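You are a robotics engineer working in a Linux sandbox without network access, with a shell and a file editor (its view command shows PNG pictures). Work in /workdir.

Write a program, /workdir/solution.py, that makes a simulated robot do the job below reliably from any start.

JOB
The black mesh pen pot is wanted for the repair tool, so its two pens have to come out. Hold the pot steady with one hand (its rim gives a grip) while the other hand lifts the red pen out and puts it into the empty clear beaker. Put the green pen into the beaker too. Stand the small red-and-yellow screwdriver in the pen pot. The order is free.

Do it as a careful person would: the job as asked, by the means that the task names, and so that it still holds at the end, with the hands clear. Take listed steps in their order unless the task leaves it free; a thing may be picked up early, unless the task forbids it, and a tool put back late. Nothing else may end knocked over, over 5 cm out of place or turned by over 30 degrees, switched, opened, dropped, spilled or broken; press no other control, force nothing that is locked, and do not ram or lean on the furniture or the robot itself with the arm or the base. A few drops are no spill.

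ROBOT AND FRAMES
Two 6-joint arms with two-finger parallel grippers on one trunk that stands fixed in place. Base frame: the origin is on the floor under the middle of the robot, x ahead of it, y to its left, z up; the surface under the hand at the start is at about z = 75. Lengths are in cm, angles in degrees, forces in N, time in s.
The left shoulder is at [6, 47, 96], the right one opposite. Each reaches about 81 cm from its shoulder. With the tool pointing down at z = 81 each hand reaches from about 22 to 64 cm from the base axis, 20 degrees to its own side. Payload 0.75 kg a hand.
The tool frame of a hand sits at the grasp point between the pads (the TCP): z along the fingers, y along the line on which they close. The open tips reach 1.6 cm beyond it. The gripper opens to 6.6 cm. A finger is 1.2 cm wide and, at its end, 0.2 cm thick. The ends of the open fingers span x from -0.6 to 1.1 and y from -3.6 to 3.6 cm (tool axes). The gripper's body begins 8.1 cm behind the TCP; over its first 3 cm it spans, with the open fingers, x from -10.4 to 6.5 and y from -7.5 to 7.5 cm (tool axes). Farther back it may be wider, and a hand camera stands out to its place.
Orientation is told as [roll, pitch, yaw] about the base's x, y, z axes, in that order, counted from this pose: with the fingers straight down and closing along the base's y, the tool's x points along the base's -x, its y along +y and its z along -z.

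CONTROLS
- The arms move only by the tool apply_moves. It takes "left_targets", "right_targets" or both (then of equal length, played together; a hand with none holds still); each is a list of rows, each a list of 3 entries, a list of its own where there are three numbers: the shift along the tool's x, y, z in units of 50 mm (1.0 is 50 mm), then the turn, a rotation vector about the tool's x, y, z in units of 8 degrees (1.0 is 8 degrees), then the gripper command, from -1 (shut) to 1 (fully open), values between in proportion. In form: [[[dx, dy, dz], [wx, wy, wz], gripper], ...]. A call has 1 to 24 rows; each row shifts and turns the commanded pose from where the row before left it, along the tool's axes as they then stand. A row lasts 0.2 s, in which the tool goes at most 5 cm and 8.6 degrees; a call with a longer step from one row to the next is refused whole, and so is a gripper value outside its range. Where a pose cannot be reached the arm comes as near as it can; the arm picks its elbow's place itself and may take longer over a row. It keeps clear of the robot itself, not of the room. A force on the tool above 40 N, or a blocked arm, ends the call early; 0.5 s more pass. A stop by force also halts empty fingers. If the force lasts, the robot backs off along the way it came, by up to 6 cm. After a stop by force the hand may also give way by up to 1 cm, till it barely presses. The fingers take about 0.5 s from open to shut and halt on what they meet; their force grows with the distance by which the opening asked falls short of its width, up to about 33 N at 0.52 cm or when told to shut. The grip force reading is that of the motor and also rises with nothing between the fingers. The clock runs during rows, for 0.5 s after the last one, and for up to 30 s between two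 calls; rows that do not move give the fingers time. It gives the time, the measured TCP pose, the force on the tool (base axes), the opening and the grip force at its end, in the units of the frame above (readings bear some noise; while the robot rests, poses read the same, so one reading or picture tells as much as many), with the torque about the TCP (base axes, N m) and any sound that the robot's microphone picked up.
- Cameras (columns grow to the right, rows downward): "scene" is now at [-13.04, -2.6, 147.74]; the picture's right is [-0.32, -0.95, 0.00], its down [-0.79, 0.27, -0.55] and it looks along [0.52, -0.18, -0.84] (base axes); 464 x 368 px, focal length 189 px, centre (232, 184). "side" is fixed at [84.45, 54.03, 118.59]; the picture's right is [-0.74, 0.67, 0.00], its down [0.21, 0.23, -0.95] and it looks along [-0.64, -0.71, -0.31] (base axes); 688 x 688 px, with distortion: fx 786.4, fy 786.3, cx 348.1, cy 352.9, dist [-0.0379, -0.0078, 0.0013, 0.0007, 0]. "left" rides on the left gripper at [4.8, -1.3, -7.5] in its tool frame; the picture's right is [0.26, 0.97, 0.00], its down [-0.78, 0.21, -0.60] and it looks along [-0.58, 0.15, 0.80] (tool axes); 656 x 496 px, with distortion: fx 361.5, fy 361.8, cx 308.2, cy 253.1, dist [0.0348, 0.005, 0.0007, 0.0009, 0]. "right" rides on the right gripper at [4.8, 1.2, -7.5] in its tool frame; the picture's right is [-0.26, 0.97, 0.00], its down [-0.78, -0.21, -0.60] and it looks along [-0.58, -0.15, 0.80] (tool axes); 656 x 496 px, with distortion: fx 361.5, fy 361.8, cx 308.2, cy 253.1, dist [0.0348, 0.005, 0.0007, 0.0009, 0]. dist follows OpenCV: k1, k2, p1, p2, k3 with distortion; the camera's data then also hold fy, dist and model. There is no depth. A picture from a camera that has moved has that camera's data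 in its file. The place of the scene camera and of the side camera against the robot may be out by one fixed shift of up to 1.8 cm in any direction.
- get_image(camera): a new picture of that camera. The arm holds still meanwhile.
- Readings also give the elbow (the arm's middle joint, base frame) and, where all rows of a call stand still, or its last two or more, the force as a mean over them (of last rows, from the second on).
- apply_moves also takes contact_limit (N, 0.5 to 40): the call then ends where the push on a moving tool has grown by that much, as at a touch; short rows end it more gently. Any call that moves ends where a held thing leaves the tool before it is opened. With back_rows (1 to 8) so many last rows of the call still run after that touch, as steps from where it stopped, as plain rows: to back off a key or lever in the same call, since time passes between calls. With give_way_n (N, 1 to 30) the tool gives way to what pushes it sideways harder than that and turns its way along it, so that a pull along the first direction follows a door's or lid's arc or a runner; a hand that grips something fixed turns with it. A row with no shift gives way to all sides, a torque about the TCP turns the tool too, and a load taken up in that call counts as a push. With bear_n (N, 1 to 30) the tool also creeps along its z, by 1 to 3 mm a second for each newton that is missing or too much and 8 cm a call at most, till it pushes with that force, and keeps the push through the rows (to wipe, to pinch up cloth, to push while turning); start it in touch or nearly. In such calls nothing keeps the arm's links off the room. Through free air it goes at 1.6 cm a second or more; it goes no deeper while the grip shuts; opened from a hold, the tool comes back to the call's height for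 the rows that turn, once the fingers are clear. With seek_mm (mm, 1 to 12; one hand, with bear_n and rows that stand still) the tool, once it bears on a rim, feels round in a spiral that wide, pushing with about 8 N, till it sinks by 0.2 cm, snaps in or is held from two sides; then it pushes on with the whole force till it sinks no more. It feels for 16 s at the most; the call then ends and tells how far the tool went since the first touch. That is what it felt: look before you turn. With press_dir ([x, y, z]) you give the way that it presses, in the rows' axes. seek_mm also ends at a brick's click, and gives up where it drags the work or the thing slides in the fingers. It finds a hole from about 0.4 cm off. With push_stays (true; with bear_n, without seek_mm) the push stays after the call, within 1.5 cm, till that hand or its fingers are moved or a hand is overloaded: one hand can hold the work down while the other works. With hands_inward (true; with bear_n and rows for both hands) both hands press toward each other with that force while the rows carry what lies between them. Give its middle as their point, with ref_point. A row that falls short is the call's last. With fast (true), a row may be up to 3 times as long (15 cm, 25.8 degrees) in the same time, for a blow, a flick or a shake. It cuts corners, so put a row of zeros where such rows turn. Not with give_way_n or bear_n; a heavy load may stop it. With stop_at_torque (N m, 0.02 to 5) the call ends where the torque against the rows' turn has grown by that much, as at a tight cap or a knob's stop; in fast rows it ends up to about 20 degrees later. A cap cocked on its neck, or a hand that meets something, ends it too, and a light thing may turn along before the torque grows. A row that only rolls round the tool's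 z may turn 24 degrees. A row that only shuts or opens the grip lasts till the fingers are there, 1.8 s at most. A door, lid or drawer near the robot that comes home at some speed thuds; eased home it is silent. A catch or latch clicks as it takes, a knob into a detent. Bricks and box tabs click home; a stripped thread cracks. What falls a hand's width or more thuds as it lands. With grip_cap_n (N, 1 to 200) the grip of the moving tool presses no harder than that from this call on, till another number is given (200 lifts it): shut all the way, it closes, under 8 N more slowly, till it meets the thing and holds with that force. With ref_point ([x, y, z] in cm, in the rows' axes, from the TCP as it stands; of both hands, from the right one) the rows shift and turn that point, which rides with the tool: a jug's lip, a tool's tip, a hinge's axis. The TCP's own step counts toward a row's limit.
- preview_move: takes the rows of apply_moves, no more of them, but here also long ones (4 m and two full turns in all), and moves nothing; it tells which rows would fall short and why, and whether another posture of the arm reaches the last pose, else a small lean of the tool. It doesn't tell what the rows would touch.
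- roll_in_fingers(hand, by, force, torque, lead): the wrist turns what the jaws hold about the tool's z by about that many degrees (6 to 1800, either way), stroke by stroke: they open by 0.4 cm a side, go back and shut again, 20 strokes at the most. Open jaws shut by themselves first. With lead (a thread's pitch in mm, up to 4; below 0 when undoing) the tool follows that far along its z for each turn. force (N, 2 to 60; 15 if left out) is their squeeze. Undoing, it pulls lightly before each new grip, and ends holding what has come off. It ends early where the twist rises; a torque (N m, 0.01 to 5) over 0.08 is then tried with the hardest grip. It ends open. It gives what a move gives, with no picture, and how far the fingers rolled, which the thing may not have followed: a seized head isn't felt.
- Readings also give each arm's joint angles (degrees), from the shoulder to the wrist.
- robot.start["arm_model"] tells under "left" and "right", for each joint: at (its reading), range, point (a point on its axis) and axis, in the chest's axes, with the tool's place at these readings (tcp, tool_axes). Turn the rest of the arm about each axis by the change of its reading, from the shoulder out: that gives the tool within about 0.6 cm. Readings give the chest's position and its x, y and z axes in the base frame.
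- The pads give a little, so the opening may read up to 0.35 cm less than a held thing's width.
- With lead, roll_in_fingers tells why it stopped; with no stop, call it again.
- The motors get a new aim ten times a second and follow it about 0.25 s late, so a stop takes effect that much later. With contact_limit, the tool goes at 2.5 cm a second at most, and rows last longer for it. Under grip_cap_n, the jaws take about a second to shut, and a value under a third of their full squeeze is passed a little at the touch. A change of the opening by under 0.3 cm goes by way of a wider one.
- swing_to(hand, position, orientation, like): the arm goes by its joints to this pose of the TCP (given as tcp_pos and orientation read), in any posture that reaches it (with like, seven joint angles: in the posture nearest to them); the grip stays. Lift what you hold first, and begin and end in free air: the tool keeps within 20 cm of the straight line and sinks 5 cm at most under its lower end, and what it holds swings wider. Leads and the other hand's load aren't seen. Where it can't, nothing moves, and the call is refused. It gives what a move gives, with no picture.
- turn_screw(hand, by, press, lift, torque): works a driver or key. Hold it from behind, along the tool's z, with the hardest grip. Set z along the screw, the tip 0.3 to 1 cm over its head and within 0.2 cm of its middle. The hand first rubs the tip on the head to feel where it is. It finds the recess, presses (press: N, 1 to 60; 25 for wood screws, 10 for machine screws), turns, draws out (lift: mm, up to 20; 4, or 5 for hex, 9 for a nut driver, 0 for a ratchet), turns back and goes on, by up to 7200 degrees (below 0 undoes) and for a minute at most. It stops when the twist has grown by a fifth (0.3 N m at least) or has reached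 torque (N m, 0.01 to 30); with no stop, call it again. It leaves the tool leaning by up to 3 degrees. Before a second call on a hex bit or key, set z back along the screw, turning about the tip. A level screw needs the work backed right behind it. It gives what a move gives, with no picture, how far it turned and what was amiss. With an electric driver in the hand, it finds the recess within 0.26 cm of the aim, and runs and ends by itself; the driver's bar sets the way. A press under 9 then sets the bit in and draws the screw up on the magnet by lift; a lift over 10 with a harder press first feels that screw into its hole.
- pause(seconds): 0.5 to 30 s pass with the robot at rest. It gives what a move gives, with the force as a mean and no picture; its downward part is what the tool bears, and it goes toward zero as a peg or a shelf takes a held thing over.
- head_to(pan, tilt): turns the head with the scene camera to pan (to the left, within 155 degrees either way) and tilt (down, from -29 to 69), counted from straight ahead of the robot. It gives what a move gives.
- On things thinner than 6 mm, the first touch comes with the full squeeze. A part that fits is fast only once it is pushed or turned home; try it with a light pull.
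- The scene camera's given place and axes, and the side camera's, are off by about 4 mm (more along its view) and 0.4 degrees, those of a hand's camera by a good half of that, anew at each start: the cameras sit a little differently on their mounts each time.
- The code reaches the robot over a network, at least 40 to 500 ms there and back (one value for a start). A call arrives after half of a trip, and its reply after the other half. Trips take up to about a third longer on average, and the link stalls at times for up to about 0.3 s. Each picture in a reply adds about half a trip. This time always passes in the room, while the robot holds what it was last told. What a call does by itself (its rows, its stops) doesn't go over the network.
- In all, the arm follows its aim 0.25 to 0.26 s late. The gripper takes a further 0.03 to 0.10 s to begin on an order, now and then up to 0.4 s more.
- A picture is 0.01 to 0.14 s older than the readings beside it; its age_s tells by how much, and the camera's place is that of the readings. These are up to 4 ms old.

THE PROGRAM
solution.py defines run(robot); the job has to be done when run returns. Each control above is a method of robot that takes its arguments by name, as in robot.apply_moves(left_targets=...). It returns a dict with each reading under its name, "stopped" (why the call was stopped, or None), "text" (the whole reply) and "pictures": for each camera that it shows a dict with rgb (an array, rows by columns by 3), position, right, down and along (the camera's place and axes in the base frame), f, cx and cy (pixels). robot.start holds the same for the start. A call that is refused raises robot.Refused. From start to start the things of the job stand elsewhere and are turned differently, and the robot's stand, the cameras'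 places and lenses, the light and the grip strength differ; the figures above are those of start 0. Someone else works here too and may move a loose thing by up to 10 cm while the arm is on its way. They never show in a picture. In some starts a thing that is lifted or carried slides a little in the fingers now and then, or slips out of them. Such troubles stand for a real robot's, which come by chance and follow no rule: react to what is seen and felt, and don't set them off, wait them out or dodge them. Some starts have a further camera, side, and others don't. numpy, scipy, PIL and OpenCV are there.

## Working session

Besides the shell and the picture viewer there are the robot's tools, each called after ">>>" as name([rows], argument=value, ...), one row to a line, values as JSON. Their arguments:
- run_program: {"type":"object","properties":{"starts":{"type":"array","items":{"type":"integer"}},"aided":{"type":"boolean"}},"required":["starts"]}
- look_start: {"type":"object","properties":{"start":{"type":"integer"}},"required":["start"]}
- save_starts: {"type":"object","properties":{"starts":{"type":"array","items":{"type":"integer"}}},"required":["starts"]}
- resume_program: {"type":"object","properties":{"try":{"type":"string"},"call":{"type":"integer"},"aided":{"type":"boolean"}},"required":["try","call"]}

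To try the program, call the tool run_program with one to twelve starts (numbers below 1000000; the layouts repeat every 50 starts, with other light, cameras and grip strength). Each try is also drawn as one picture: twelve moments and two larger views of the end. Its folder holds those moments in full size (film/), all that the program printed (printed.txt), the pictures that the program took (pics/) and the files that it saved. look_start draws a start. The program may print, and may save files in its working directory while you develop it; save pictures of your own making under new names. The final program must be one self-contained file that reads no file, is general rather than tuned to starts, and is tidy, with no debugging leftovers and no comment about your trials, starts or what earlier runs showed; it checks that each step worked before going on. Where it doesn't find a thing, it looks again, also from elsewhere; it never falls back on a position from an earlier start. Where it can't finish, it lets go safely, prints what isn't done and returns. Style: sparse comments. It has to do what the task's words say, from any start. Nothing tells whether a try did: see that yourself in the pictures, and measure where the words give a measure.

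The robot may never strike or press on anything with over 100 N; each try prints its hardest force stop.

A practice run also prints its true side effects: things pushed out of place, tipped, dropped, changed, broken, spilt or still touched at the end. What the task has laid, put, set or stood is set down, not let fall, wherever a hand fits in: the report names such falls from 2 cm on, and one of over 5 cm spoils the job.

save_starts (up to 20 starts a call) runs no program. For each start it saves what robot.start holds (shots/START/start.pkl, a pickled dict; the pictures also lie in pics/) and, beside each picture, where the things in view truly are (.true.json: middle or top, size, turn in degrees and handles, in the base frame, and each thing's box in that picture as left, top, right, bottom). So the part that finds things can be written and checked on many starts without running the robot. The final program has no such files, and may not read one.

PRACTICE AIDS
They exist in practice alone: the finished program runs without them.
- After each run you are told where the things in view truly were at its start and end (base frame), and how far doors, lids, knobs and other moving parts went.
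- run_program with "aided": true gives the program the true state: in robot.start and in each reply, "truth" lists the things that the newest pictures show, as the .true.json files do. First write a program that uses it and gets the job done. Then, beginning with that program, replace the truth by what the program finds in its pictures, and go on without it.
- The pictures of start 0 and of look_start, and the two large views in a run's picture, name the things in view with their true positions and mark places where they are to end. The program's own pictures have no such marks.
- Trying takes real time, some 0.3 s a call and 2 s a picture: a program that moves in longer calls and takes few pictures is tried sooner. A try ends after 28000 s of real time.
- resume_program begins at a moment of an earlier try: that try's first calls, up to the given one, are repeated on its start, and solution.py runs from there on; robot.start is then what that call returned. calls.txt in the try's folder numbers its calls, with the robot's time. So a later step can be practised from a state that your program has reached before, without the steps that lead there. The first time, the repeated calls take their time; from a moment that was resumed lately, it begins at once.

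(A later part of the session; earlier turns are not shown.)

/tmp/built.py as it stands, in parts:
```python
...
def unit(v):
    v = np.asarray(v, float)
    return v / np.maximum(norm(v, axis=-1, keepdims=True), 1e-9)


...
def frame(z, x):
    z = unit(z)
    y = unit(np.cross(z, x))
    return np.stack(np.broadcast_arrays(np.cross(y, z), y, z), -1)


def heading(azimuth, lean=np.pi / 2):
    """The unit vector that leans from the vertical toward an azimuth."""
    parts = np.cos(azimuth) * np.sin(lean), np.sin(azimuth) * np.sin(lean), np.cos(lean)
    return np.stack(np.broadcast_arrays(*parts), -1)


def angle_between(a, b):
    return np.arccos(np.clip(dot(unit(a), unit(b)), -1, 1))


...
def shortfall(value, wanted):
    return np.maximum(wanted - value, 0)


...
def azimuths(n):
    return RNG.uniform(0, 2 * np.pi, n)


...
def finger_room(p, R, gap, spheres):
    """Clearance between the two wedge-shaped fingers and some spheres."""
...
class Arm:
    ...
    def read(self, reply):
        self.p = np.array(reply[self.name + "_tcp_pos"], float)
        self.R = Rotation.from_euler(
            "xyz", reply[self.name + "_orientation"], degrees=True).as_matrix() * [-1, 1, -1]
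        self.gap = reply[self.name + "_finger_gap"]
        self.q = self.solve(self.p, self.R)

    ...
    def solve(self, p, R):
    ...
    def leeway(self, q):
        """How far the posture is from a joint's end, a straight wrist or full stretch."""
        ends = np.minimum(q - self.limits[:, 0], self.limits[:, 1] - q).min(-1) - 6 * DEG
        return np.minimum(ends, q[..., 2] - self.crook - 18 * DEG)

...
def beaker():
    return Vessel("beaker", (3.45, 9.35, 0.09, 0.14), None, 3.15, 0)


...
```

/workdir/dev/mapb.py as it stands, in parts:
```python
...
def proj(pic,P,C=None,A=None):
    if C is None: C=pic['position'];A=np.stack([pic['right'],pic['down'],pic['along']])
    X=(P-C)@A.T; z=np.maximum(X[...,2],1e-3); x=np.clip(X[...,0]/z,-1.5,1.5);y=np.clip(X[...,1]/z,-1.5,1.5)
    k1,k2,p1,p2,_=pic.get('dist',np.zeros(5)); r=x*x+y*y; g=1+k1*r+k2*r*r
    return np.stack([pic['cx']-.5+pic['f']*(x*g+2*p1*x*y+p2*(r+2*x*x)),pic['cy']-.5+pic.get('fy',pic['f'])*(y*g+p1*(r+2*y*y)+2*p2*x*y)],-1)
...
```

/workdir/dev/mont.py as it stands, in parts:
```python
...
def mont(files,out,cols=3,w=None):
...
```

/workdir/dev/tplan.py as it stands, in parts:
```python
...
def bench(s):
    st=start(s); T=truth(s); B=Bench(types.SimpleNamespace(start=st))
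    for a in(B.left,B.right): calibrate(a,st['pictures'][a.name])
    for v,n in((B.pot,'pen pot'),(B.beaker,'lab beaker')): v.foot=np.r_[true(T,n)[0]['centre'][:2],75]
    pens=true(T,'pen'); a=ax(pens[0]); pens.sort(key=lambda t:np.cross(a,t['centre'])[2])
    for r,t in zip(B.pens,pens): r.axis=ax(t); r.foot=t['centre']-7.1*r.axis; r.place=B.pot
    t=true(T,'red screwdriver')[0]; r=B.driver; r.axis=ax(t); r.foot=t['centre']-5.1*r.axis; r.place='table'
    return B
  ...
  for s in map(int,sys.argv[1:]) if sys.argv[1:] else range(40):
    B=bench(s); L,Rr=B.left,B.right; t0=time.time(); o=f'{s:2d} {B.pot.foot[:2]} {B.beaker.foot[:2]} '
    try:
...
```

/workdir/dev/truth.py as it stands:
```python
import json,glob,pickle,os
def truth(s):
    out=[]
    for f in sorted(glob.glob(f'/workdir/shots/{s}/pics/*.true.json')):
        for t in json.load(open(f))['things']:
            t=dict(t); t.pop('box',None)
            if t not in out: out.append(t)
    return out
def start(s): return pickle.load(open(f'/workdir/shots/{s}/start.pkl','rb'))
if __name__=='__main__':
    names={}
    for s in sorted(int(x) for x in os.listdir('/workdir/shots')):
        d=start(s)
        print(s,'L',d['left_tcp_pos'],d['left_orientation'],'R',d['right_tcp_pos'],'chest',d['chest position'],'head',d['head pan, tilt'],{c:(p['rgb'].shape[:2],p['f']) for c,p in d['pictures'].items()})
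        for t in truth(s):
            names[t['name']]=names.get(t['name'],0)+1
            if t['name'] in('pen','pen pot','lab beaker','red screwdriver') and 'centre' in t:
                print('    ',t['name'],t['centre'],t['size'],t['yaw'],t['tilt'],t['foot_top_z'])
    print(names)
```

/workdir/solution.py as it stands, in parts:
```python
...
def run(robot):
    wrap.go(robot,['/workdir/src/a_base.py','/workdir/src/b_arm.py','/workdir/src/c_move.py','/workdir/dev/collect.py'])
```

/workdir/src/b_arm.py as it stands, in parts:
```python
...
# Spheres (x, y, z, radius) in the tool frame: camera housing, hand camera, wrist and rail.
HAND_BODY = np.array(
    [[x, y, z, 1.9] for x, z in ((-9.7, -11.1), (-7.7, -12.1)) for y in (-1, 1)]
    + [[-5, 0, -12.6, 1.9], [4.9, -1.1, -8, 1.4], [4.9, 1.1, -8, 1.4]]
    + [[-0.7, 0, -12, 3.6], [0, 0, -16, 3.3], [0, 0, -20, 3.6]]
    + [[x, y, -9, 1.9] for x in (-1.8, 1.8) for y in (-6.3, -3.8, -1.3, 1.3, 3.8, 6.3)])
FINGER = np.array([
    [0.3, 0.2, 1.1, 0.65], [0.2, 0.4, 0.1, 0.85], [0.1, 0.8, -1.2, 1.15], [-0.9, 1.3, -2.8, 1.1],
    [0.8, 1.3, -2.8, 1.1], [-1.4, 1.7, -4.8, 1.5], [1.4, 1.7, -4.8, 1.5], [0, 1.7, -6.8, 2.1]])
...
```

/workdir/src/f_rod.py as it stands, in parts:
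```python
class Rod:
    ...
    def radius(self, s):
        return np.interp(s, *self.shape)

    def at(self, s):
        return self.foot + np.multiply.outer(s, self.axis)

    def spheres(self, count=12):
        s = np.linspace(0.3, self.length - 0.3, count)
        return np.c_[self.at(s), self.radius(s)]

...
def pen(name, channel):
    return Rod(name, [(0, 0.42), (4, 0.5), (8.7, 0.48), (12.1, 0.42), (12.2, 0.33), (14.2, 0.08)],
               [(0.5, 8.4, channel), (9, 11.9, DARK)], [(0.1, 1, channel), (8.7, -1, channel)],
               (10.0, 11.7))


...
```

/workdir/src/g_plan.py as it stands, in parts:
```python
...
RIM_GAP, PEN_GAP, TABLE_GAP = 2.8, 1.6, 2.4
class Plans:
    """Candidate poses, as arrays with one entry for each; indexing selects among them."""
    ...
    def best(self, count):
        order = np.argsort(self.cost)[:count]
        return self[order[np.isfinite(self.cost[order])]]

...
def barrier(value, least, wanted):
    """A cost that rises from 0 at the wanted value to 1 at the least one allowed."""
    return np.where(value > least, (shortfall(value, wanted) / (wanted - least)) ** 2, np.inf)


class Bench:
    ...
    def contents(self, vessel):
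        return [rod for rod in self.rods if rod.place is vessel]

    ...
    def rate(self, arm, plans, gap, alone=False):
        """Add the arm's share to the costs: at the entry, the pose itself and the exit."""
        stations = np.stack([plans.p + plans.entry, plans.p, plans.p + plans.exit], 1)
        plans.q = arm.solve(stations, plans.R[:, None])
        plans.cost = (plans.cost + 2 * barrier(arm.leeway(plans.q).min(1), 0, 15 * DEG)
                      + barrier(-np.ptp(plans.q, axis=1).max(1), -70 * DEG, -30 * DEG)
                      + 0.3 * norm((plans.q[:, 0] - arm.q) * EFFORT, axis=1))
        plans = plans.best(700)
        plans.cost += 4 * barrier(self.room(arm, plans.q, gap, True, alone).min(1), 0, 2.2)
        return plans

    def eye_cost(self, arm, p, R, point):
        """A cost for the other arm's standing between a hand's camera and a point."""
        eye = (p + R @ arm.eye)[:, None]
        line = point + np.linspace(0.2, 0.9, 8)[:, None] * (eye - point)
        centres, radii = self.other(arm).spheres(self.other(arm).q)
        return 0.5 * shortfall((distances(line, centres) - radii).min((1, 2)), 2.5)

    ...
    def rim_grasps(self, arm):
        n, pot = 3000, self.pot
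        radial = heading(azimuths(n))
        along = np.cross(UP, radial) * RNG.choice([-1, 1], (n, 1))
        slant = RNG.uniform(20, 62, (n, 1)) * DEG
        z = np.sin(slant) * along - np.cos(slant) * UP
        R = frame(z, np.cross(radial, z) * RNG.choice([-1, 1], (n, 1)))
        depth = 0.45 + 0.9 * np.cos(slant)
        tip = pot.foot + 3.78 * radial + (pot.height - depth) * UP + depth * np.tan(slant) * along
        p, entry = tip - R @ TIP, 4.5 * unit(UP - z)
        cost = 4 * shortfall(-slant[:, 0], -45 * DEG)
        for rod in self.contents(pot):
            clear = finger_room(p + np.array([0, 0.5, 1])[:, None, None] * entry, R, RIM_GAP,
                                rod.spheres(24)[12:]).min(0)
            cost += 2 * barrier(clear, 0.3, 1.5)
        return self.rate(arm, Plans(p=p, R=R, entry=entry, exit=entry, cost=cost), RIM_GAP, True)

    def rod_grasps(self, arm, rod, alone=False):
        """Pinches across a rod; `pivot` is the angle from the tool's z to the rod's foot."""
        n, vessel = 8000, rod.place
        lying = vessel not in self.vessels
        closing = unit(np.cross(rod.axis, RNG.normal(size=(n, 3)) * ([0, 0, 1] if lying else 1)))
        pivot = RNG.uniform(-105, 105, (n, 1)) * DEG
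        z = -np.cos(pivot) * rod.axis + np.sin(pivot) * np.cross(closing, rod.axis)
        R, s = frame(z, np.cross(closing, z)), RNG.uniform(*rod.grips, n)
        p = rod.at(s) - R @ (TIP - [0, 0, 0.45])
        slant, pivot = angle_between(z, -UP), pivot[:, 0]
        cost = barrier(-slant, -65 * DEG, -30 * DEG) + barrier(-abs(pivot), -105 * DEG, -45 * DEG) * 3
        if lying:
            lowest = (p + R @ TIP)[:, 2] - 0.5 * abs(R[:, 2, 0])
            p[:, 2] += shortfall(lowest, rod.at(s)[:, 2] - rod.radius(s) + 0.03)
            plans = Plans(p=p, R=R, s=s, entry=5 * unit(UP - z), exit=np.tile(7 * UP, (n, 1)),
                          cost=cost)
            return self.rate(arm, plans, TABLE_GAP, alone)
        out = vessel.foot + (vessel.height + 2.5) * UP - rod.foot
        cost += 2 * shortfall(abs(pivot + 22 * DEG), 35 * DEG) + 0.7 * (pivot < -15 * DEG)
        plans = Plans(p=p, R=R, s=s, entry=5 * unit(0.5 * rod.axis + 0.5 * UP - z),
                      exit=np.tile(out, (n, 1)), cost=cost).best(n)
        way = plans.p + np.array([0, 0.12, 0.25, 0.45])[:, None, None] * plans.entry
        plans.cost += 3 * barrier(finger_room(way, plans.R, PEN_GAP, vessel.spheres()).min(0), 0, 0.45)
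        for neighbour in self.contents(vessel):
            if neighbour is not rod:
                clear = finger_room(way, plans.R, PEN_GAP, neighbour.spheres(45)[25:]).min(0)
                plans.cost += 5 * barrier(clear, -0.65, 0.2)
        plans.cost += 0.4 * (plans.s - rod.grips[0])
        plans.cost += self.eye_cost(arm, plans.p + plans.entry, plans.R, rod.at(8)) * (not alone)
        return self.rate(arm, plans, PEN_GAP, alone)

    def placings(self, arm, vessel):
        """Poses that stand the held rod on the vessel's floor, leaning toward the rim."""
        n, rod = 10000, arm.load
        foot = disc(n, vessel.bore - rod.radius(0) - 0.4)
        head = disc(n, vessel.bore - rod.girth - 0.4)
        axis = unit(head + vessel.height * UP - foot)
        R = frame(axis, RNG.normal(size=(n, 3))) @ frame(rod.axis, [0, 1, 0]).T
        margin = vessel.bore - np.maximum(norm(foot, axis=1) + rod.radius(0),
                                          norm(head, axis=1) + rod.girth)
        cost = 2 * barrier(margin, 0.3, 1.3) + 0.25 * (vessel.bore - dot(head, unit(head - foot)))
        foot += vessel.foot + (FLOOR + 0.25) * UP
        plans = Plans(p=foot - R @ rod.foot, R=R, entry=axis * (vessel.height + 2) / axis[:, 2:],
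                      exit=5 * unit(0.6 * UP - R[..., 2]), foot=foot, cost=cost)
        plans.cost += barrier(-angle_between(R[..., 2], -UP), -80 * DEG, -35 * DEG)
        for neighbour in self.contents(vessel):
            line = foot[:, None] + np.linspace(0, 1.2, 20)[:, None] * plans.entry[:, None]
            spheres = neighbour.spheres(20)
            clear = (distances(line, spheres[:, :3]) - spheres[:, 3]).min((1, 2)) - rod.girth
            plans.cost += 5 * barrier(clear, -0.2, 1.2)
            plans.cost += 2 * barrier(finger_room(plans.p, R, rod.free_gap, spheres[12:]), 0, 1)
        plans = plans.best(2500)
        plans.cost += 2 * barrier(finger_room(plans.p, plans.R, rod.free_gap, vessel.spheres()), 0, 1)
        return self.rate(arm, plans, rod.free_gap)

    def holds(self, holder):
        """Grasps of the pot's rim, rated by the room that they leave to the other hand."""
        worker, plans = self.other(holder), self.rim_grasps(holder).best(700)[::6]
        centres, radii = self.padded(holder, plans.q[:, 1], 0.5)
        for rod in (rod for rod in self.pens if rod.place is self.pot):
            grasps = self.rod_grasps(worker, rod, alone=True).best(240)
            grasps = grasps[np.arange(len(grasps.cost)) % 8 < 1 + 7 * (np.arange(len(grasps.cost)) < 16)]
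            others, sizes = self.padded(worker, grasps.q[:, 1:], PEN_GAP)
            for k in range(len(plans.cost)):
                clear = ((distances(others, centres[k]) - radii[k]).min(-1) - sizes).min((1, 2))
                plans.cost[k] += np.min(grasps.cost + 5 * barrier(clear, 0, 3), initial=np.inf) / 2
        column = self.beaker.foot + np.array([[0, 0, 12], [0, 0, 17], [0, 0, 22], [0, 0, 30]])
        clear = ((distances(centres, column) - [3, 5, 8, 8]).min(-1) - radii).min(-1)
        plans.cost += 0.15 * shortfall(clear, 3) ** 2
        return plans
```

```bash
cd /workdir; python - <<'E'
s=open('/workdir/src/g_plan.py').read()
a=s.index("    def rod_grasps"); b=s.index("    def placings")
s=s[:a]+'''    def rod_grasps(self, arm, rod, alone=False):
        """Pinches across a rod; `pivot` is the angle from the tool's z to the rod's foot."""
        n, vessel = 24000, rod.place
        z = -heading(azimuths(n), np.arccos(RNG.uniform(0.45, 1, n)))
        if vessel not in self.vessels:
            across = unit(np.cross(UP, rod.axis))
            z = unit(z - np.outer(z @ across, across))[:1000]
        closing = np.cross(z, rod.axis) * RNG.choice([-1, 1], (len(z), 1))
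        R, s = frame(z, np.cross(closing, z)), RNG.uniform(*rod.grips, len(z))
        p = rod.at(s) - R @ (TIP - [0, 0, 0.45])
        pivot = np.arctan2(-R[..., 0] @ rod.axis, -z @ rod.axis)
        cost = (barrier(-angle_between(z, -UP), -65 * DEG, -30 * DEG)
                + 3 * barrier(-abs(pivot), -105 * DEG, -45 * DEG)
                + barrier(arm.leeway(arm.solve(p, R)), 0, DEG))
        if vessel not in self.vessels:
            lowest = (p + R @ TIP)[:, 2] - 0.5 * abs(R[:, 2, 0])
            p[:, 2] += shortfall(lowest, rod.at(s)[:, 2] - rod.radius(s) + 0.03)
            plans = Plans(p=p, R=R, s=s, entry=5 * unit(UP - z), exit=7 * UP + 0 * p, cost=cost)
            return self.rate(arm, plans, TABLE_GAP, alone)
        out = vessel.foot + (vessel.height + 2.5) * UP - rod.foot
        cost += 2 * shortfall(abs(pivot + 22 * DEG), 35 * DEG) + 0.7 * (pivot < -15 * DEG)
        plans = Plans(p=p, R=R, s=s, entry=5 * unit(0.5 * rod.axis + 0.5 * UP - z),
                      exit=out + 0 * p, cost=cost + 0.5 * shortfall(-s, -10.5)).best(n)
        way = plans.p + np.array([0, 0.12, 0.25, 0.45])[:, None, None] * plans.entry
        rim = vessel.spheres()
        rim = rim[norm(rim[:, :3] - rod.at(11), axis=1) < 5]
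        plans.cost += 3 * barrier(finger_room(way[::2], plans.R, PEN_GAP, rim).min(0), 0, 0.45)
        for neighbour in self.contents(vessel):
            if neighbour is not rod:
                clear = finger_room(way, plans.R, PEN_GAP, neighbour.spheres(36)[20:]).min(0)
                plans.cost += 5 * barrier(clear, -0.65, 0.2)
        plans = plans.best(1500)
        plans.cost += self.eye_cost(arm, plans.p + plans.entry, plans.R, rod.at(8)) * (not alone)
        return self.rate(arm, plans, PEN_GAP, alone)

'''+s[b:]
s=s.replace("slant = RNG.uniform(20, 62, (n, 1)) * DEG","slant = RNG.uniform(38, 60, (n, 1)) * DEG").replace("n, pot = 3000, self.pot","n, pot = 500, self.pot").replace("cost = 4 * shortfall(-slant","cost = 2 * shortfall(-slant")
s=s.replace("self.rim_grasps(holder).best(700)[::6]","self.rim_grasps(holder).best(120)").replace("plans = plans.best(700)","plans = plans.best(1500)")
s=s.replace(".best(240)\n            grasps = grasps[np.arange(len(grasps.cost)) % 8 < 1 + 7 * (np.arange(len(grasps.cost)) < 16)]\n",".best(1500)\n            grasps = grasps[np.unique((np.linspace(0, 0.999, 100) ** 2 * len(grasps.cost)).astype(int))]\n")
open('/workdir/src/g_plan.py','w').write(s)
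E
sed -i 's/(10.0, 11.7)/(9.2, 12.0)/' src/f_rod.py; cd dev; (python tplan.py $(seq 0 19) > /tmp/o1 & OMP_NUM_THREADS=1 python tplan.py $(seq 20 39) > /tmp/o2; wait; cat /tmp/o1 /tmp/o2)
```

```text
 0 [23.3 -1.8] [33.4  9.7] H 6.6 sl59 cam+1 | r 3.8 sl7 pv31 s12.0 rm1.8 P 0.6 | g 2.5 sl13 pv19 s11.9 rm2.6 P 1.6 | SD 0.8 pv-68 P 1.6 sl46 t3
 1 [29.   2.4] [32.8 25.6] H 5.3 sl51 cam+1 | r 3.4 sl20 pv16 s12.0 rm2.5 P 0.6 | g 1.8 sl16 pv16 s12.0 rm2.3 P 1.4 | SD 0.8 pv-68 P 1.9 sl49 t3
 2 [26.9 -8.3] [31.4  7.3] H 4.9 sl51 cam+1 | r 3.8 sl23 pv13 s12.0 rm3.5 P 0.6 | g 2.2 sl11 pv22 s12.0 rm1.5 P 1.7 | SD 0.7 pv-67 P 1.5 sl49 t2
 3 [ 25.4 -11. ] [34.2 25.3] H 5.2 sl49 cam+1 | r 4.2 sl24 pv14 s12.0 rm2.9 P 0.6 | g 3.2 sl23 pv-9 s12.0 rm2.8 P 1.8 | SD 0.8 pv-68 P 1.5 sl44 t1
 4 [26.8 -6.3] [30.4 15.5]  !!! no free pose hold t1
20 [ 27.8 -17.6] [22.5 10.3]  !!! no free pose hold t1
21 [31.9  2.6] [26.2 22.8]  !!! no free pose hold t1
22 [35.3 -3.3] [34.9 24.6]  !!! no free pose hold t1
23 [ 27.3 -13.5] [31.7 23.4]  !!! no free pose hold t1
24 [24.6 -8.4] [30.3  9.5]  !!! no free pose hold t1
25 [ 24.3 -14.2] [27.6 16.2] H 7.5 sl58 cam+1 | g 6.3 sl56 pv24 s12.0 rm3.4 P 0.7 | r 5.5 sl49 pv16 s12.0 rm1.3 P 1.7 | SD 0.8 pv-68 P 1.7 sl50 t1
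26 [ 32.1 -13.9] [33.8 19.8] H 4.9 sl45 cam+1 | g 3.6 sl19 pv16 s12.0 rm1.8 P 0.6 | r 3.2 sl22 pv10 s11.9 rm2.6 P 1.8 | SD 0.8 pv-68 P 1.6 sl48 t1
27 [ 31.4 -13.5] [31.  17.3] H 4.1 sl46 cam+1 | g 3.4 sl23 pv13 s12.0 rm3.0 P 0.6 | r 3.3 sl21 pv-12 s12.0 rm2.4 P 1.7 | SD 0.8 pv-70 P 2.2 sl46 t1
28 [ 36.5 -15.5] [26.6 18.4]  !!! no free pose hold t0
29 [25.5 -6.2] [38.2 -5.6]  !!! no free pose hold t1
30 [26.4 -4.4] [26.2  7.5]  !!! no free pose hold t1
31 [ 27.4 -12.8] [25.5 21.6] H 4.9 sl48 cam+1 | r 4.1 sl21 pv15 s12.0 rm2.7 P 0.7 | g 3.5 sl36 pv-3 s12.0 rm2.9 P 1.9 | SD 0.6 pv-67 P 1.4 sl48 t1
32 [31.7  5.1] [33.  29.5] H 7.3 sl59 cam-1 | g 5.1 sl6 pv32 s12.0 rm0.6 P 0.8 | r 4.7 sl12 pv26 s12.0 rm1.1 P 2.0 | SD 0.8 pv-67 P 2.1 sl54 t3
33 [32.1 -7.3] [32.8 12. ]  !!! no free pose hold t1
34 [27.6 -3. ] [26.   7.7]  !!! no free pose hold t1
35 [27.6 -9.8] [33.7  6.3]  !!! no free pose hold t1
36 [ 24.2 -16.3] [23.2  8.6]  !!! no free pose hold t0
37 [28.8 -2.8] [30.4 12.6]  !!! no free pose hold t1
38 [25.1  5.9] [30.8 29.6]  !!! no free pose hold t1Traceback (most recent call last):
  File "/workdir/dev/tplan.py", line 25, in <module>
    h=B.holds(Rr).first('hold'); setq(Rr,h.q[1]); Rr.gap=.5; o+='H %.1f sl%d cam%+d |'%(h.cost,sl(h),np.sign(h.R[2,0]))
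      ~~~~~~~^^^^
  File "/tmp/built.py", line 817, in holds
    grasps = grasps[np.unique((np.linspace(0, 0.999, 100) ** 2 * len(grasps.cost)).astype(int))]
             ~~~~~~^^^^^^^^^^^^^^^^^^^^^^^^^^^^^^^^^^^^^^^^^^^^^^^^^^^^^^^^^^^^^^^^^^^^^^^^^^^^^
  File "/tmp/built.py", line 617, in __getitem__
    return Plans(**{name: values[index] for name, values in vars(self).items()})
                          ~~~~~~^^^^^^^
IndexError: index 0 is out of bounds for axis 0 with size 0
Traceback (most recent call last):
  File "/workdir/dev/tplan.py", line 25, in <module>
    h=B.holds(Rr).first('hold'); setq(Rr,h.q[1]); Rr.gap=.5; o+='H %.1f sl%d cam%+d |'%(h.cost,sl(h),np.sign(h.R[2,0]))
      ~~~~~~~^^^^
  File "/tmp/built.py", line 817, in holds
    grasps = grasps[np.unique((np.linspace(0, 0.999, 100) ** 2 * len(grasps.cost)).astype(int))]
             ~~~~~~^^^^^^^^^^^^^^^^^^^^^^^^^^^^^^^^^^^^^^^^^^^^^^^^^^^^^^^^^^^^^^^^^^^^^^^^^^^^^
  File "/tmp/built.py", line 617, in __getitem__
    return Plans(**{name: values[index] for name, values in vars(self).items()})
                          ~~~~~~^^^^^^^
IndexError: index 0 is out of bounds for axis 0 with size 0
```

```bash
cd /workdir; python - <<'E'
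s=open('/workdir/src/g_plan.py').read()
s=s.replace("grasps = grasps[np.unique((np.linspace(0, 0.999, 100) ** 2 * len(grasps.cost)).astype(int))]","grasps = grasps[RNG.uniform(size=len(grasps.cost)) ** -2 > 0.5 * np.arange(len(grasps.cost))]")
open('/workdir/src/g_plan.py','w').write(s)
s=open('/workdir/dev/tplan.py').read()
s=s.replace("{B.beaker.foot[:2]} '","{B.beaker.foot[:2]} az{np.arctan2(*B.pens[0].axis[1::-1])/DEG:4.0f} '")
open('/workdir/dev/tplan.py','w').write(s)
E
sed -i 's/(9.2, 12.0)/(9.2, 12.8)/' src/f_rod.py; cd dev; cat > all.sh <<'E'
export OMP_NUM_THREADS=1 OPENBLAS_NUM_THREADS=1
python $1 $(seq 0 19) > /tmp/o1 & python $1 $(seq 20 39) > /tmp/o2; wait; cat /tmp/o1 /tmp/o2
E
bash all.sh tplan.py | sed 's/| SD.*//'
```

```text
 0 [23.3 -1.8] [33.4  9.7] az 169 H 1.8 sl41 cam+1 | r 1.3 sl31 pv13 s12.5 rm2.1 P 0.6 | g 1.2 sl31 pv19 s12.6 rm2.0 P 1.8 
 1 [29.   2.4] [32.8 25.6] az  71 H 1.6 sl43 cam+1 | g 1.2 sl21 pv19 s12.5 rm2.2 P 0.6 | r 1.2 sl23 pv16 s12.6 rm2.1 P 1.6 
 2 [26.9 -8.3] [31.4  7.3] az 139 H 1.8 sl46 cam+1 | r 1.4 sl21 pv19 s12.4 rm2.3 P 0.5 | g 1.1 sl19 pv13 s12.3 rm2.3 P 1.8 
 3 [ 25.4 -11. ] [34.2 25.3] az 117 H 1.6 sl42 cam+1 | g 1.3 sl27 pv13 s12.4 rm2.3 P 0.6 | r 1.3 sl28 pv12 s12.7 rm2.1 P 1.8 
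 4 [26.8 -6.3] [30.4 15.5] az -82 H 8.9 sl58 cam+1 | r 1.7 sl38 pv62 s12.5 rm2.0 P 0.9 | g 3.1 sl51 pv68 s12.8 rm1.2 P 2.6 
 5 [29.5 -9.6] [37.6 17. ] az  17 H 1.9 sl47 cam+1 | g 1.3 sl29 pv40 s12.5 rm2.3 P 0.7 | r 1.5 sl40 pv37 s12.6 rm2.1 P 1.8 
 6 [ 27.6 -15.7] [25.1  5.8] az  72 H 1.6 sl42 cam+1 | g 1.2 sl22 pv18 s12.4 rm2.2 P 0.6 | r 1.2 sl23 pv21 s12.7 rm2.2 P 1.7 
 7 [ 28.4 -13.5] [23.4 18.2] az -69  !!! no free pose hold t1
 8 [24.5 -5.3] [37.7 12.9] az -61  !!! no free pose hold t1
 9 [29.5 -0.6] [31.5 13.9] az 154 H 1.7 sl42 cam+1 | r 1.3 sl24 pv16 s12.5 rm2.7 P 0.6 | g 1.1 sl21 pv11 s12.3 rm2.2 P 1.7 
10 [26.5 -4.2] [25.5 11.6] az  64 H 1.7 sl45 cam+1 | g 1.2 sl21 pv18 s12.5 rm2.6 P 0.5 | r 1.1 sl20 pv17 s12.5 rm2.5 P 1.6 
11 [25.4  3.3] [32.2 23.9] az 118 H 1.7 sl44 cam+1 | r 1.4 sl26 pv15 s12.5 rm2.7 P 0.6 | g 1.3 sl30 pv19 s12.7 rm2.7 P 1.6 
12 [27.  -9.1] [31.6  8.1] az 135 H 1.6 sl38 cam+1 | g 1.4 sl35 pv14 s12.5 rm3.6 P 0.6 | r 1.2 sl37 pv14 s12.7 rm3.4 P 1.6 
13 [29.8  5.8] [30.7 16.4] az -90 H 6.5 sl58 cam-1 | r 1.9 sl43 pv59 s12.6 rm1.7 P 0.7 | g 3.8 sl54 pv55 s12.8 rm0.7 P 2.0 
14 [ 27.4 -17.4] [29.8 10.3] az -29 H 8.7 sl56 cam+1 | g 3.3 sl60 pv79 s12.5 rm2.8 P 1.2 | r 3.8 sl60 pv77 s12.7 rm1.4 P 2.8 
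15 [25.2  2.3] [38.6  9.6] az-105 H 5.7 sl54 cam+1 | r 1.8 sl47 pv53 s12.6 rm1.8 P 0.9 | g 3.7 sl58 pv55 s12.7 rm1.0 P 2.2 
16 [ 25.8 -10.8] [23.7 21.6] az 157 H 1.6 sl41 cam+1 | r 1.3 sl28 pv15 s12.5 rm2.8 P 0.7 | g 1.3 sl19 pv17 s12.5 rm2.2 P 1.9 
17 [ 27.3 -14.7] [27.9 -2.6] az-160 H 2.0 sl47 cam+1 | r 1.5 sl38 pv39 s12.6 rm3.5 P 0.6 | g 1.4 sl39 pv34 s12.7 rm2.1 P 1.8 
18 [27. -9.] [32.8 19. ] az-169 H 1.5 sl41 cam+1 | r 1.2 sl31 pv14 s12.5 rm3.1 P 0.7 | g 1.4 sl35 pv17 s12.6 rm3.2 P 1.8 
19 [32.5 -4.9] [30.7 13.2] az  78 H 1.5 sl45 cam+1 | g 1.1 sl26 pv13 s12.4 rm3.1 P 0.5 | r 1.1 sl19 pv16 s12.5 rm2.3 P 1.6 
20 [ 27.8 -17.6] [22.5 10.3] az -67  !!! no free pose hold t0
21 [31.9  2.6] [26.2 22.8] az -59  !!! no free pose hold t1
22 [35.3 -3.3] [34.9 24.6] az -64  !!! no free pose hold t1
23 [ 27.3 -13.5] [31.7 23.4] az -12 H 2.8 sl45 cam+1 | g 1.9 sl47 pv58 s12.6 rm2.9 P 0.9 | r 2.2 sl53 pv59 s12.6 rm2.0 P 2.3 
24 [24.6 -8.4] [30.3  9.5] az -52  !!! no free pose hold t1
25 [ 24.3 -14.2] [27.6 16.2] az  46 H 2.0 sl46 cam+1 | g 1.2 sl24 pv23 s12.5 rm2.2 P 0.6 | r 1.3 sl34 pv31 s12.7 rm2.1 P 1.6 
26 [ 32.1 -13.9] [33.8 19.8] az  97 H 1.6 sl44 cam+1 | g 1.2 sl22 pv15 s12.4 rm3.2 P 0.6 | r 1.2 sl22 pv10 s12.3 rm2.7 P 1.7 
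27 [ 31.4 -13.5] [31.  17.3] az 102 H 1.5 sl46 cam+1 | g 1.2 sl21 pv20 s12.5 rm2.5 P 0.6 | r 1.2 sl21 pv15 s12.5 rm2.5 P 1.8 
28 [ 36.5 -15.5] [26.6 18.4] az-112 H 7.2 sl46 cam+1 | r 3.6 sl60 pv78 s12.5 rm2.9 P 1.3 | g 4.1 sl61 pv75 s12.5 rm1.7 P 2.9 
29 [25.5 -6.2] [38.2 -5.6] az  -6 H 2.4 sl43 cam-1 | g 1.5 sl41 pv40 s12.6 rm2.0 P 0.5 | r 1.5 sl46 pv37 s12.6 rm2.1 P 1.6 
30 [26.4 -4.4] [26.2  7.5] az-123 H 2.1 sl48 cam+1 | r 1.3 sl30 pv38 s12.6 rm2.4 P 0.7 | g 1.4 sl43 pv39 s12.7 rm2.1 P 2.0 
31 [ 27.4 -12.8] [25.5 21.6] az 160 H 1.6 sl43 cam+1 | r 1.3 sl29 pv15 s12.4 rm2.8 P 0.7 | g 1.3 sl23 pv14 s12.6 rm2.4 P 1.8 
32 [31.7  5.1] [33.  29.5] az -11 H 2.3 sl46 cam-1 | g 1.5 sl38 pv36 s12.7 rm1.9 P 0.7 | r 1.5 sl44 pv34 s12.7 rm2.2 P 2.0 
33 [32.1 -7.3] [32.8 12. ] az-111 H 3.6 sl51 cam+1 | r 1.4 sl35 pv54 s12.5 rm2.0 P 0.8 | g 1.8 sl45 pv56 s12.8 rm1.7 P 2.0 
34 [27.6 -3. ] [26.   7.7] az   6 H 2.1 sl51 cam+1 | g 1.2 sl25 pv29 s12.6 rm2.3 P 0.6 | r 1.3 sl38 pv41 s12.7 rm2.1 P 1.9 
35 [27.6 -9.8] [33.7  6.3] az-132 H 1.9 sl47 cam+1 | r 1.4 sl37 pv45 s12.5 rm3.2 P 0.7 | g 1.5 sl41 pv44 s12.8 rm2.3 P 1.8 
36 [ 24.2 -16.3] [23.2  8.6] az-163 H 1.9 sl43 cam+1 | r 1.5 sl35 pv42 s12.6 rm2.0 P 0.7 | g 1.6 sl42 pv38 s12.6 rm2.6 P 1.6 
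37 [28.8 -2.8] [30.4 12.6] az-101 H 2.6 sl47 cam+1 | r 1.4 sl37 pv52 s12.6 rm2.0 P 0.7 | g 2.0 sl53 pv57 s12.7 rm1.9 P 2.2 
38 [25.1  5.9] [30.8 29.6] az -91 H 4.8 sl53 cam+1 | r 1.7 sl42 pv53 s12.6 rm2.0 P 0.8 | g 2.7 sl53 pv55 s12.7 rm1.2 P 2.1 
39 [ 31.  -18.4] [26.2 21. ] az -10 H 5.0 sl46 cam+1 | g 3.6 sl62 pv74 s12.6 rm3.4 P 1.3 | r 3.5 sl61 pv72 s12.8 rm2.1 P 2.7 
```

```bash
cd /workdir/dev; cat > tshape.py <<'E'
from tplan import *
from lib0 import proj
ims=[]
for s in range(40):
    st=start(s)
    if 'side' not in st['pictures']: continue
    B=bench(s); pic=st['pictures']['side']; a=B.left
    u=proj(pic,a.p+a.R@[0,0,-8]).astype(int)
    if u[1]<110 or u[0]<120 or u[0]>560: continue
    print(s,a.R.T@(pic['position']-a.p),u)
    im=(255*(pic['rgb'][...,::-1]/255.)**.4).astype(np.uint8)[u[1]-110:u[1]+130,u[0]-120:u[0]+120]; im=cv2.resize(im,None,fx=3,fy=3,interpolation=cv2.INTER_CUBIC)
    P=np.array([[x,y,z] for x in(-2,2) for y in(-7.5,7.5) for z in(-8.1,-11.1)]); U=((proj(pic,a.p+P@a.R.T)-u+[120,110])*3).astype(int)
    for i in range(8):
        for j in range(i):
            if (P[i]!=P[j]).sum()==1: cv2.line(im,U[i].tolist(),U[j].tolist(),(0,255,0),1)
    ims.append(im)
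mont(ims[:4],'m1.png',2)
E
python tshape.py
```

```text
Traceback (most recent call last):
  File "/workdir/dev/tshape.py", line 2, in <module>
    from lib0 import proj
ImportError: cannot import name 'proj' from 'lib0' (/workdir/dev/lib0.py)
```

View /workdir/dev/m1.png

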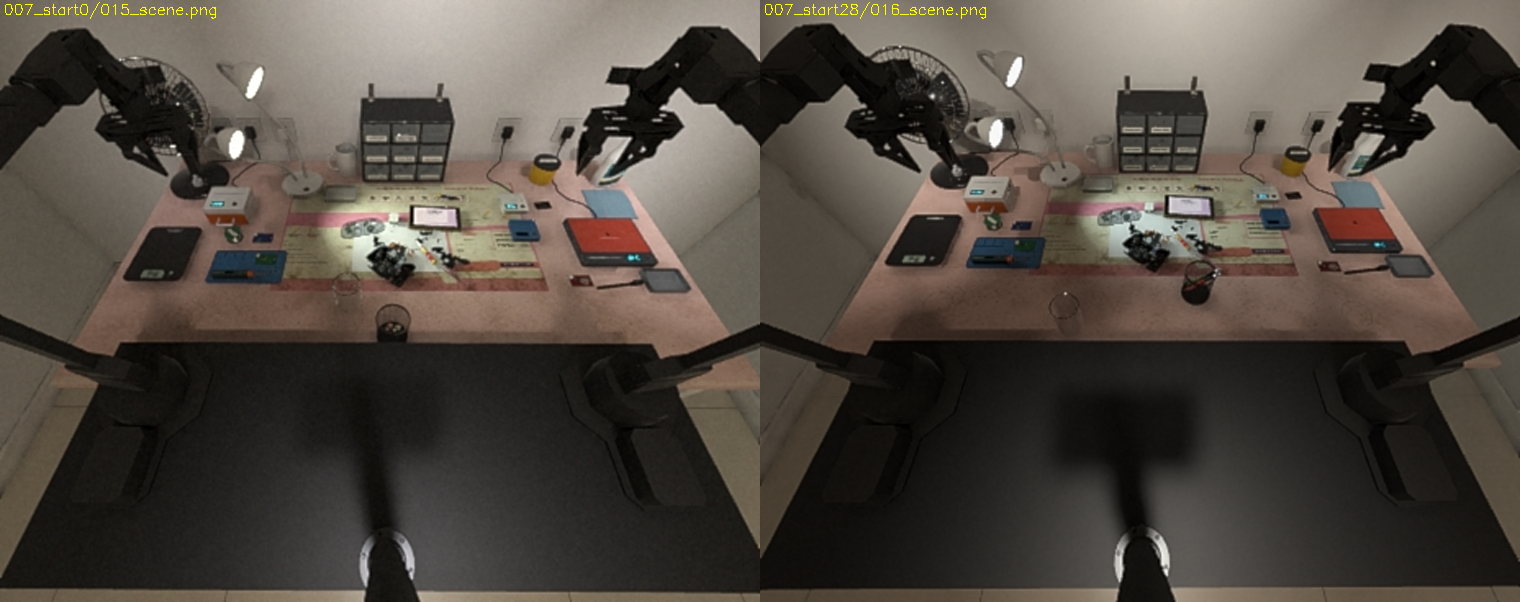

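```bash
cd /workdir/dev; sed -i 's/from lib0 import proj/from mapb import proj/' tshape.py; python tshape.py
```

```text
0 [-57.34  43.59 -10.61] [500 132]
2 [-31.62 -81.06 -18.47] [394 150]
3 [-22.19  72.44 -12.85] [325 150]
5 [ 63.82 -55.92 -16.21] [315 200]
6 [-47.09  52.95 -15.84] [442 138]
7 [-36.26 -69.49 -17.85] [432 158]
8 [ 19.36 -79.21 -20.82] [328 178]
10 [ -4.09  69.27 -21.96] [307 207]
11 [ -8.47  59.07 -19.85] [316 140]
14 [-47.19 -74.22 -21.76] [448 128]
15 [-40.51  87.04 -31.08] [398 240]
16 [ -9.52 -93.85  -7.3 ] [342 168]
17 [-15.55  64.44  -5.19] [373 195]
18 [-9.48 71.02 -5.75] [282 194]
19 [-39.94 -82.2   -7.07] [419 132]
20 [-52.59  99.13  -5.69] [398 191]
21 [-30.2   93.65 -18.61] [324 232]
22 [-30.28  64.68 -18.3 ] [373 177]
23 [ 59.14 -50.47 -10.91] [370 172]
24 [-48.62  54.43  -8.46] [418 199]
25 [ -3.3   74.36 -10.2 ] [278 169]
26 [-20.81 -84.4   -9.9 ] [401 148]
27 [-31.02  67.6   -5.42] [302 217]
28 [-42.02 101.8  -18.84] [321 235]
29 [-43.22  45.27 -24.18] [422 240]
30 [-24.72  61.05 -14.26] [347 147]
31 [ -7.55 -77.43 -23.39] [420 181]
33 [-30.5   63.48 -18.46] [387 231]
34 [ 51.82 -59.01 -17.37] [342 145]
35 [ -9.31 -89.66 -17.43] [334 172]
36 [-15.06 -85.85 -25.25] [424 168]
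37 [ 9.84 64.87 -8.33] [247 176]
39 [ 20.92 -78.47 -21.91] [307 147]
```

```bash
cd /workdir/dev; sed -i 's/for s in range(40):/for s in (0,25,5,10):/' tshape.py; python tshape.py
```

```text
0 [-57.34  43.59 -10.61] [500 132]
25 [ -3.3   74.36 -10.2 ] [278 169]
5 [ 63.82 -55.92 -16.21] [315 200]
10 [ -4.09  69.27 -21.96] [307 207]
```

View /workdir/dev/m1.png

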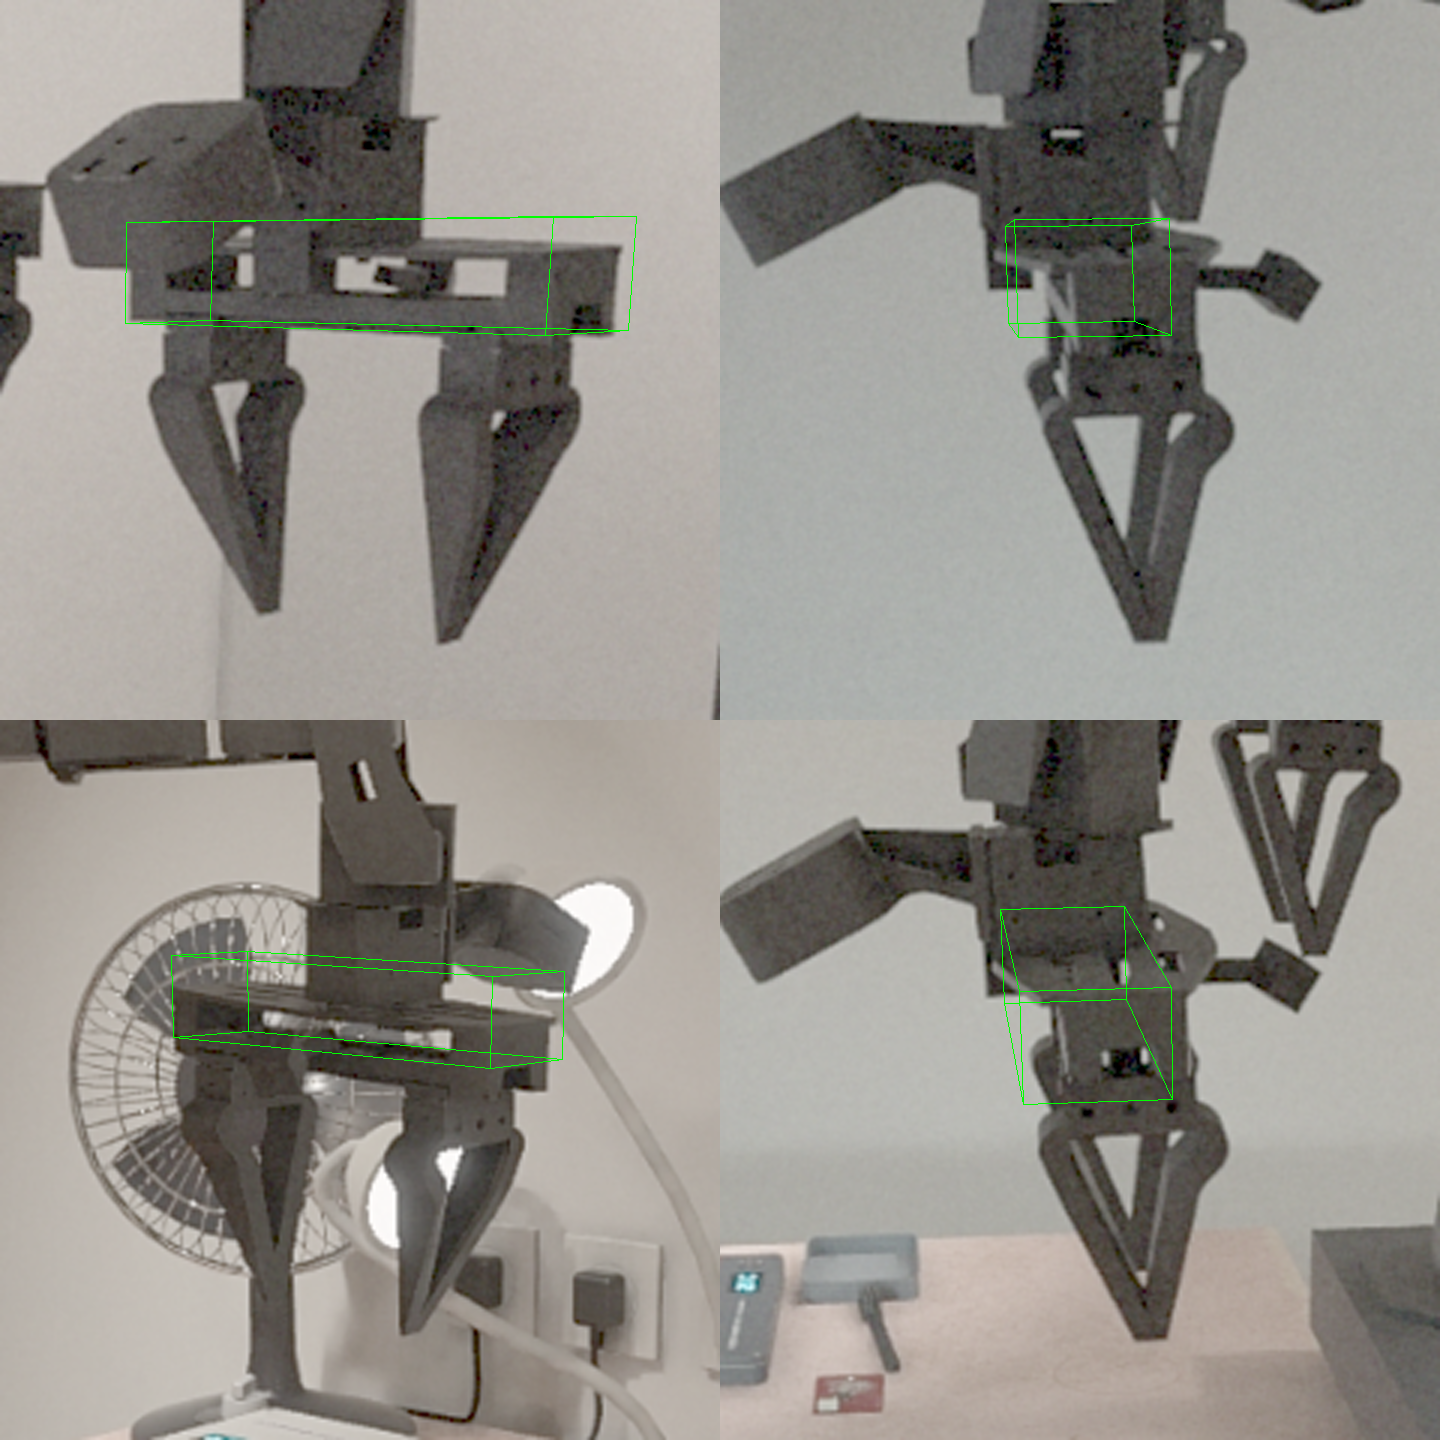

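```bash
cd /workdir; python - <<'E'
s=open('/workdir/src/b_arm.py').read()
a=s.index("HAND_BODY = "); b=s.index("FINGER = ")
s=s[:a]+'''HAND_BODY = np.array(
    [[x, y, z, 1.9] for x, z in ((-9.2, -11.2), (-7.2, -12.2)) for y in (-1, 1)]
    + [[-4.7, 0, -12.8, 1.7], [5.3, -1.3, -8.1, 1.1], [5.3, 1.3, -8.1, 1.1]]
    + [[-0.4, 0, -12, 3.2], [0, 0, -16, 3.2], [0, 0, -20, 3.6]]
    + [[0, y, -9.2, 2.0] for y in np.linspace(-6.1, 6.1, 6)]
    + [[x, y, -10.2, 1.3] for x in (-2, 2) for y in (-3, 3)])
'''+s[b:]
open('/workdir/src/b_arm.py','w').write(s)
E
sed -i 's/self.rim_grasps(holder).best(120)/self.rim_grasps(holder).best(300)/; s/n, pot = 500/n, pot = 700/' src/g_plan.py
cd dev; export OMP_NUM_THREADS=1; python tplan.py 4 7 8 13 14 15 20 21 22 24 28 33 38 39| sed 's/| SD.*//'
```

```text
 4 [26.8 -6.3] [30.4 15.5] az -82  !!! no free pose hold t1
 7 [ 28.4 -13.5] [23.4 18.2] az -69  !!! no free pose hold t1
 8 [24.5 -5.3] [37.7 12.9] az -61 H 10.1 sl59 cam+1 | r 3.0 sl40 pv69 s12.5 rm1.1 P 1.1 | g 5.1 sl49 pv71 s12.7 rm0.5 P 2.8 
13 [29.8  5.8] [30.7 16.4] az -90 H 5.1 sl47 cam+1 | r 1.6 sl42 pv52 s12.6 rm1.9 P 0.7 | g 3.2 sl56 pv51 s12.7 rm1.0 P 2.0 
14 [ 27.4 -17.4] [29.8 10.3] az -29 H 7.0 sl46 cam+1 | g 3.4 sl58 pv77 s12.5 rm2.4 P 1.2 | r 4.3 sl62 pv77 s12.7 rm1.2 P 2.8 
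15 [25.2  2.3] [38.6  9.6] az-105 H 4.5 sl50 cam+1 | r 1.4 sl39 pv47 s12.6 rm2.2 P 0.8 | g 2.4 sl53 pv43 s12.7 rm1.4 P 2.1 
20 [ 27.8 -17.6] [22.5 10.3] az -67  !!! no free pose hold t1
21 [31.9  2.6] [26.2 22.8] az -59 H 6.4 sl59 cam-1 | g 2.4 sl48 pv65 s12.6 rm2.1 P 1.0 | r 2.8 sl55 pv68 s12.7 rm1.7 P 2.6 
22 [35.3 -3.3] [34.9 24.6] az -64  !!! no free pose hold t1
24 [24.6 -8.4] [30.3  9.5] az -52  !!! no free pose hold t1
28 [ 36.5 -15.5] [26.6 18.4] az-112 H 6.5 sl46 cam+1 | r 3.9 sl59 pv76 s12.6 rm2.9 P 1.2 | g 4.0 sl62 pv77 s12.8 rm1.7 P 2.7 
33 [32.1 -7.3] [32.8 12. ] az-111 H 3.4 sl44 cam+1 | r 1.5 sl42 pv56 s12.6 rm2.6 P 0.8 | g 1.8 sl45 pv54 s12.8 rm1.9 P 2.1 
38 [25.1  5.9] [30.8 29.6] az -91 H 3.3 sl48 cam+1 | r 1.5 sl40 pv43 s12.6 rm2.1 P 0.8 | g 2.4 sl50 pv44 s12.7 rm1.4 P 1.8 
39 [ 31.  -18.4] [26.2 21. ] az -10 H 5.1 sl40 cam+1 | g 3.5 sl61 pv74 s12.5 rm2.9 P 1.3 | r 3.7 sl61 pv70 s12.6 rm1.9 P 2.7 
```

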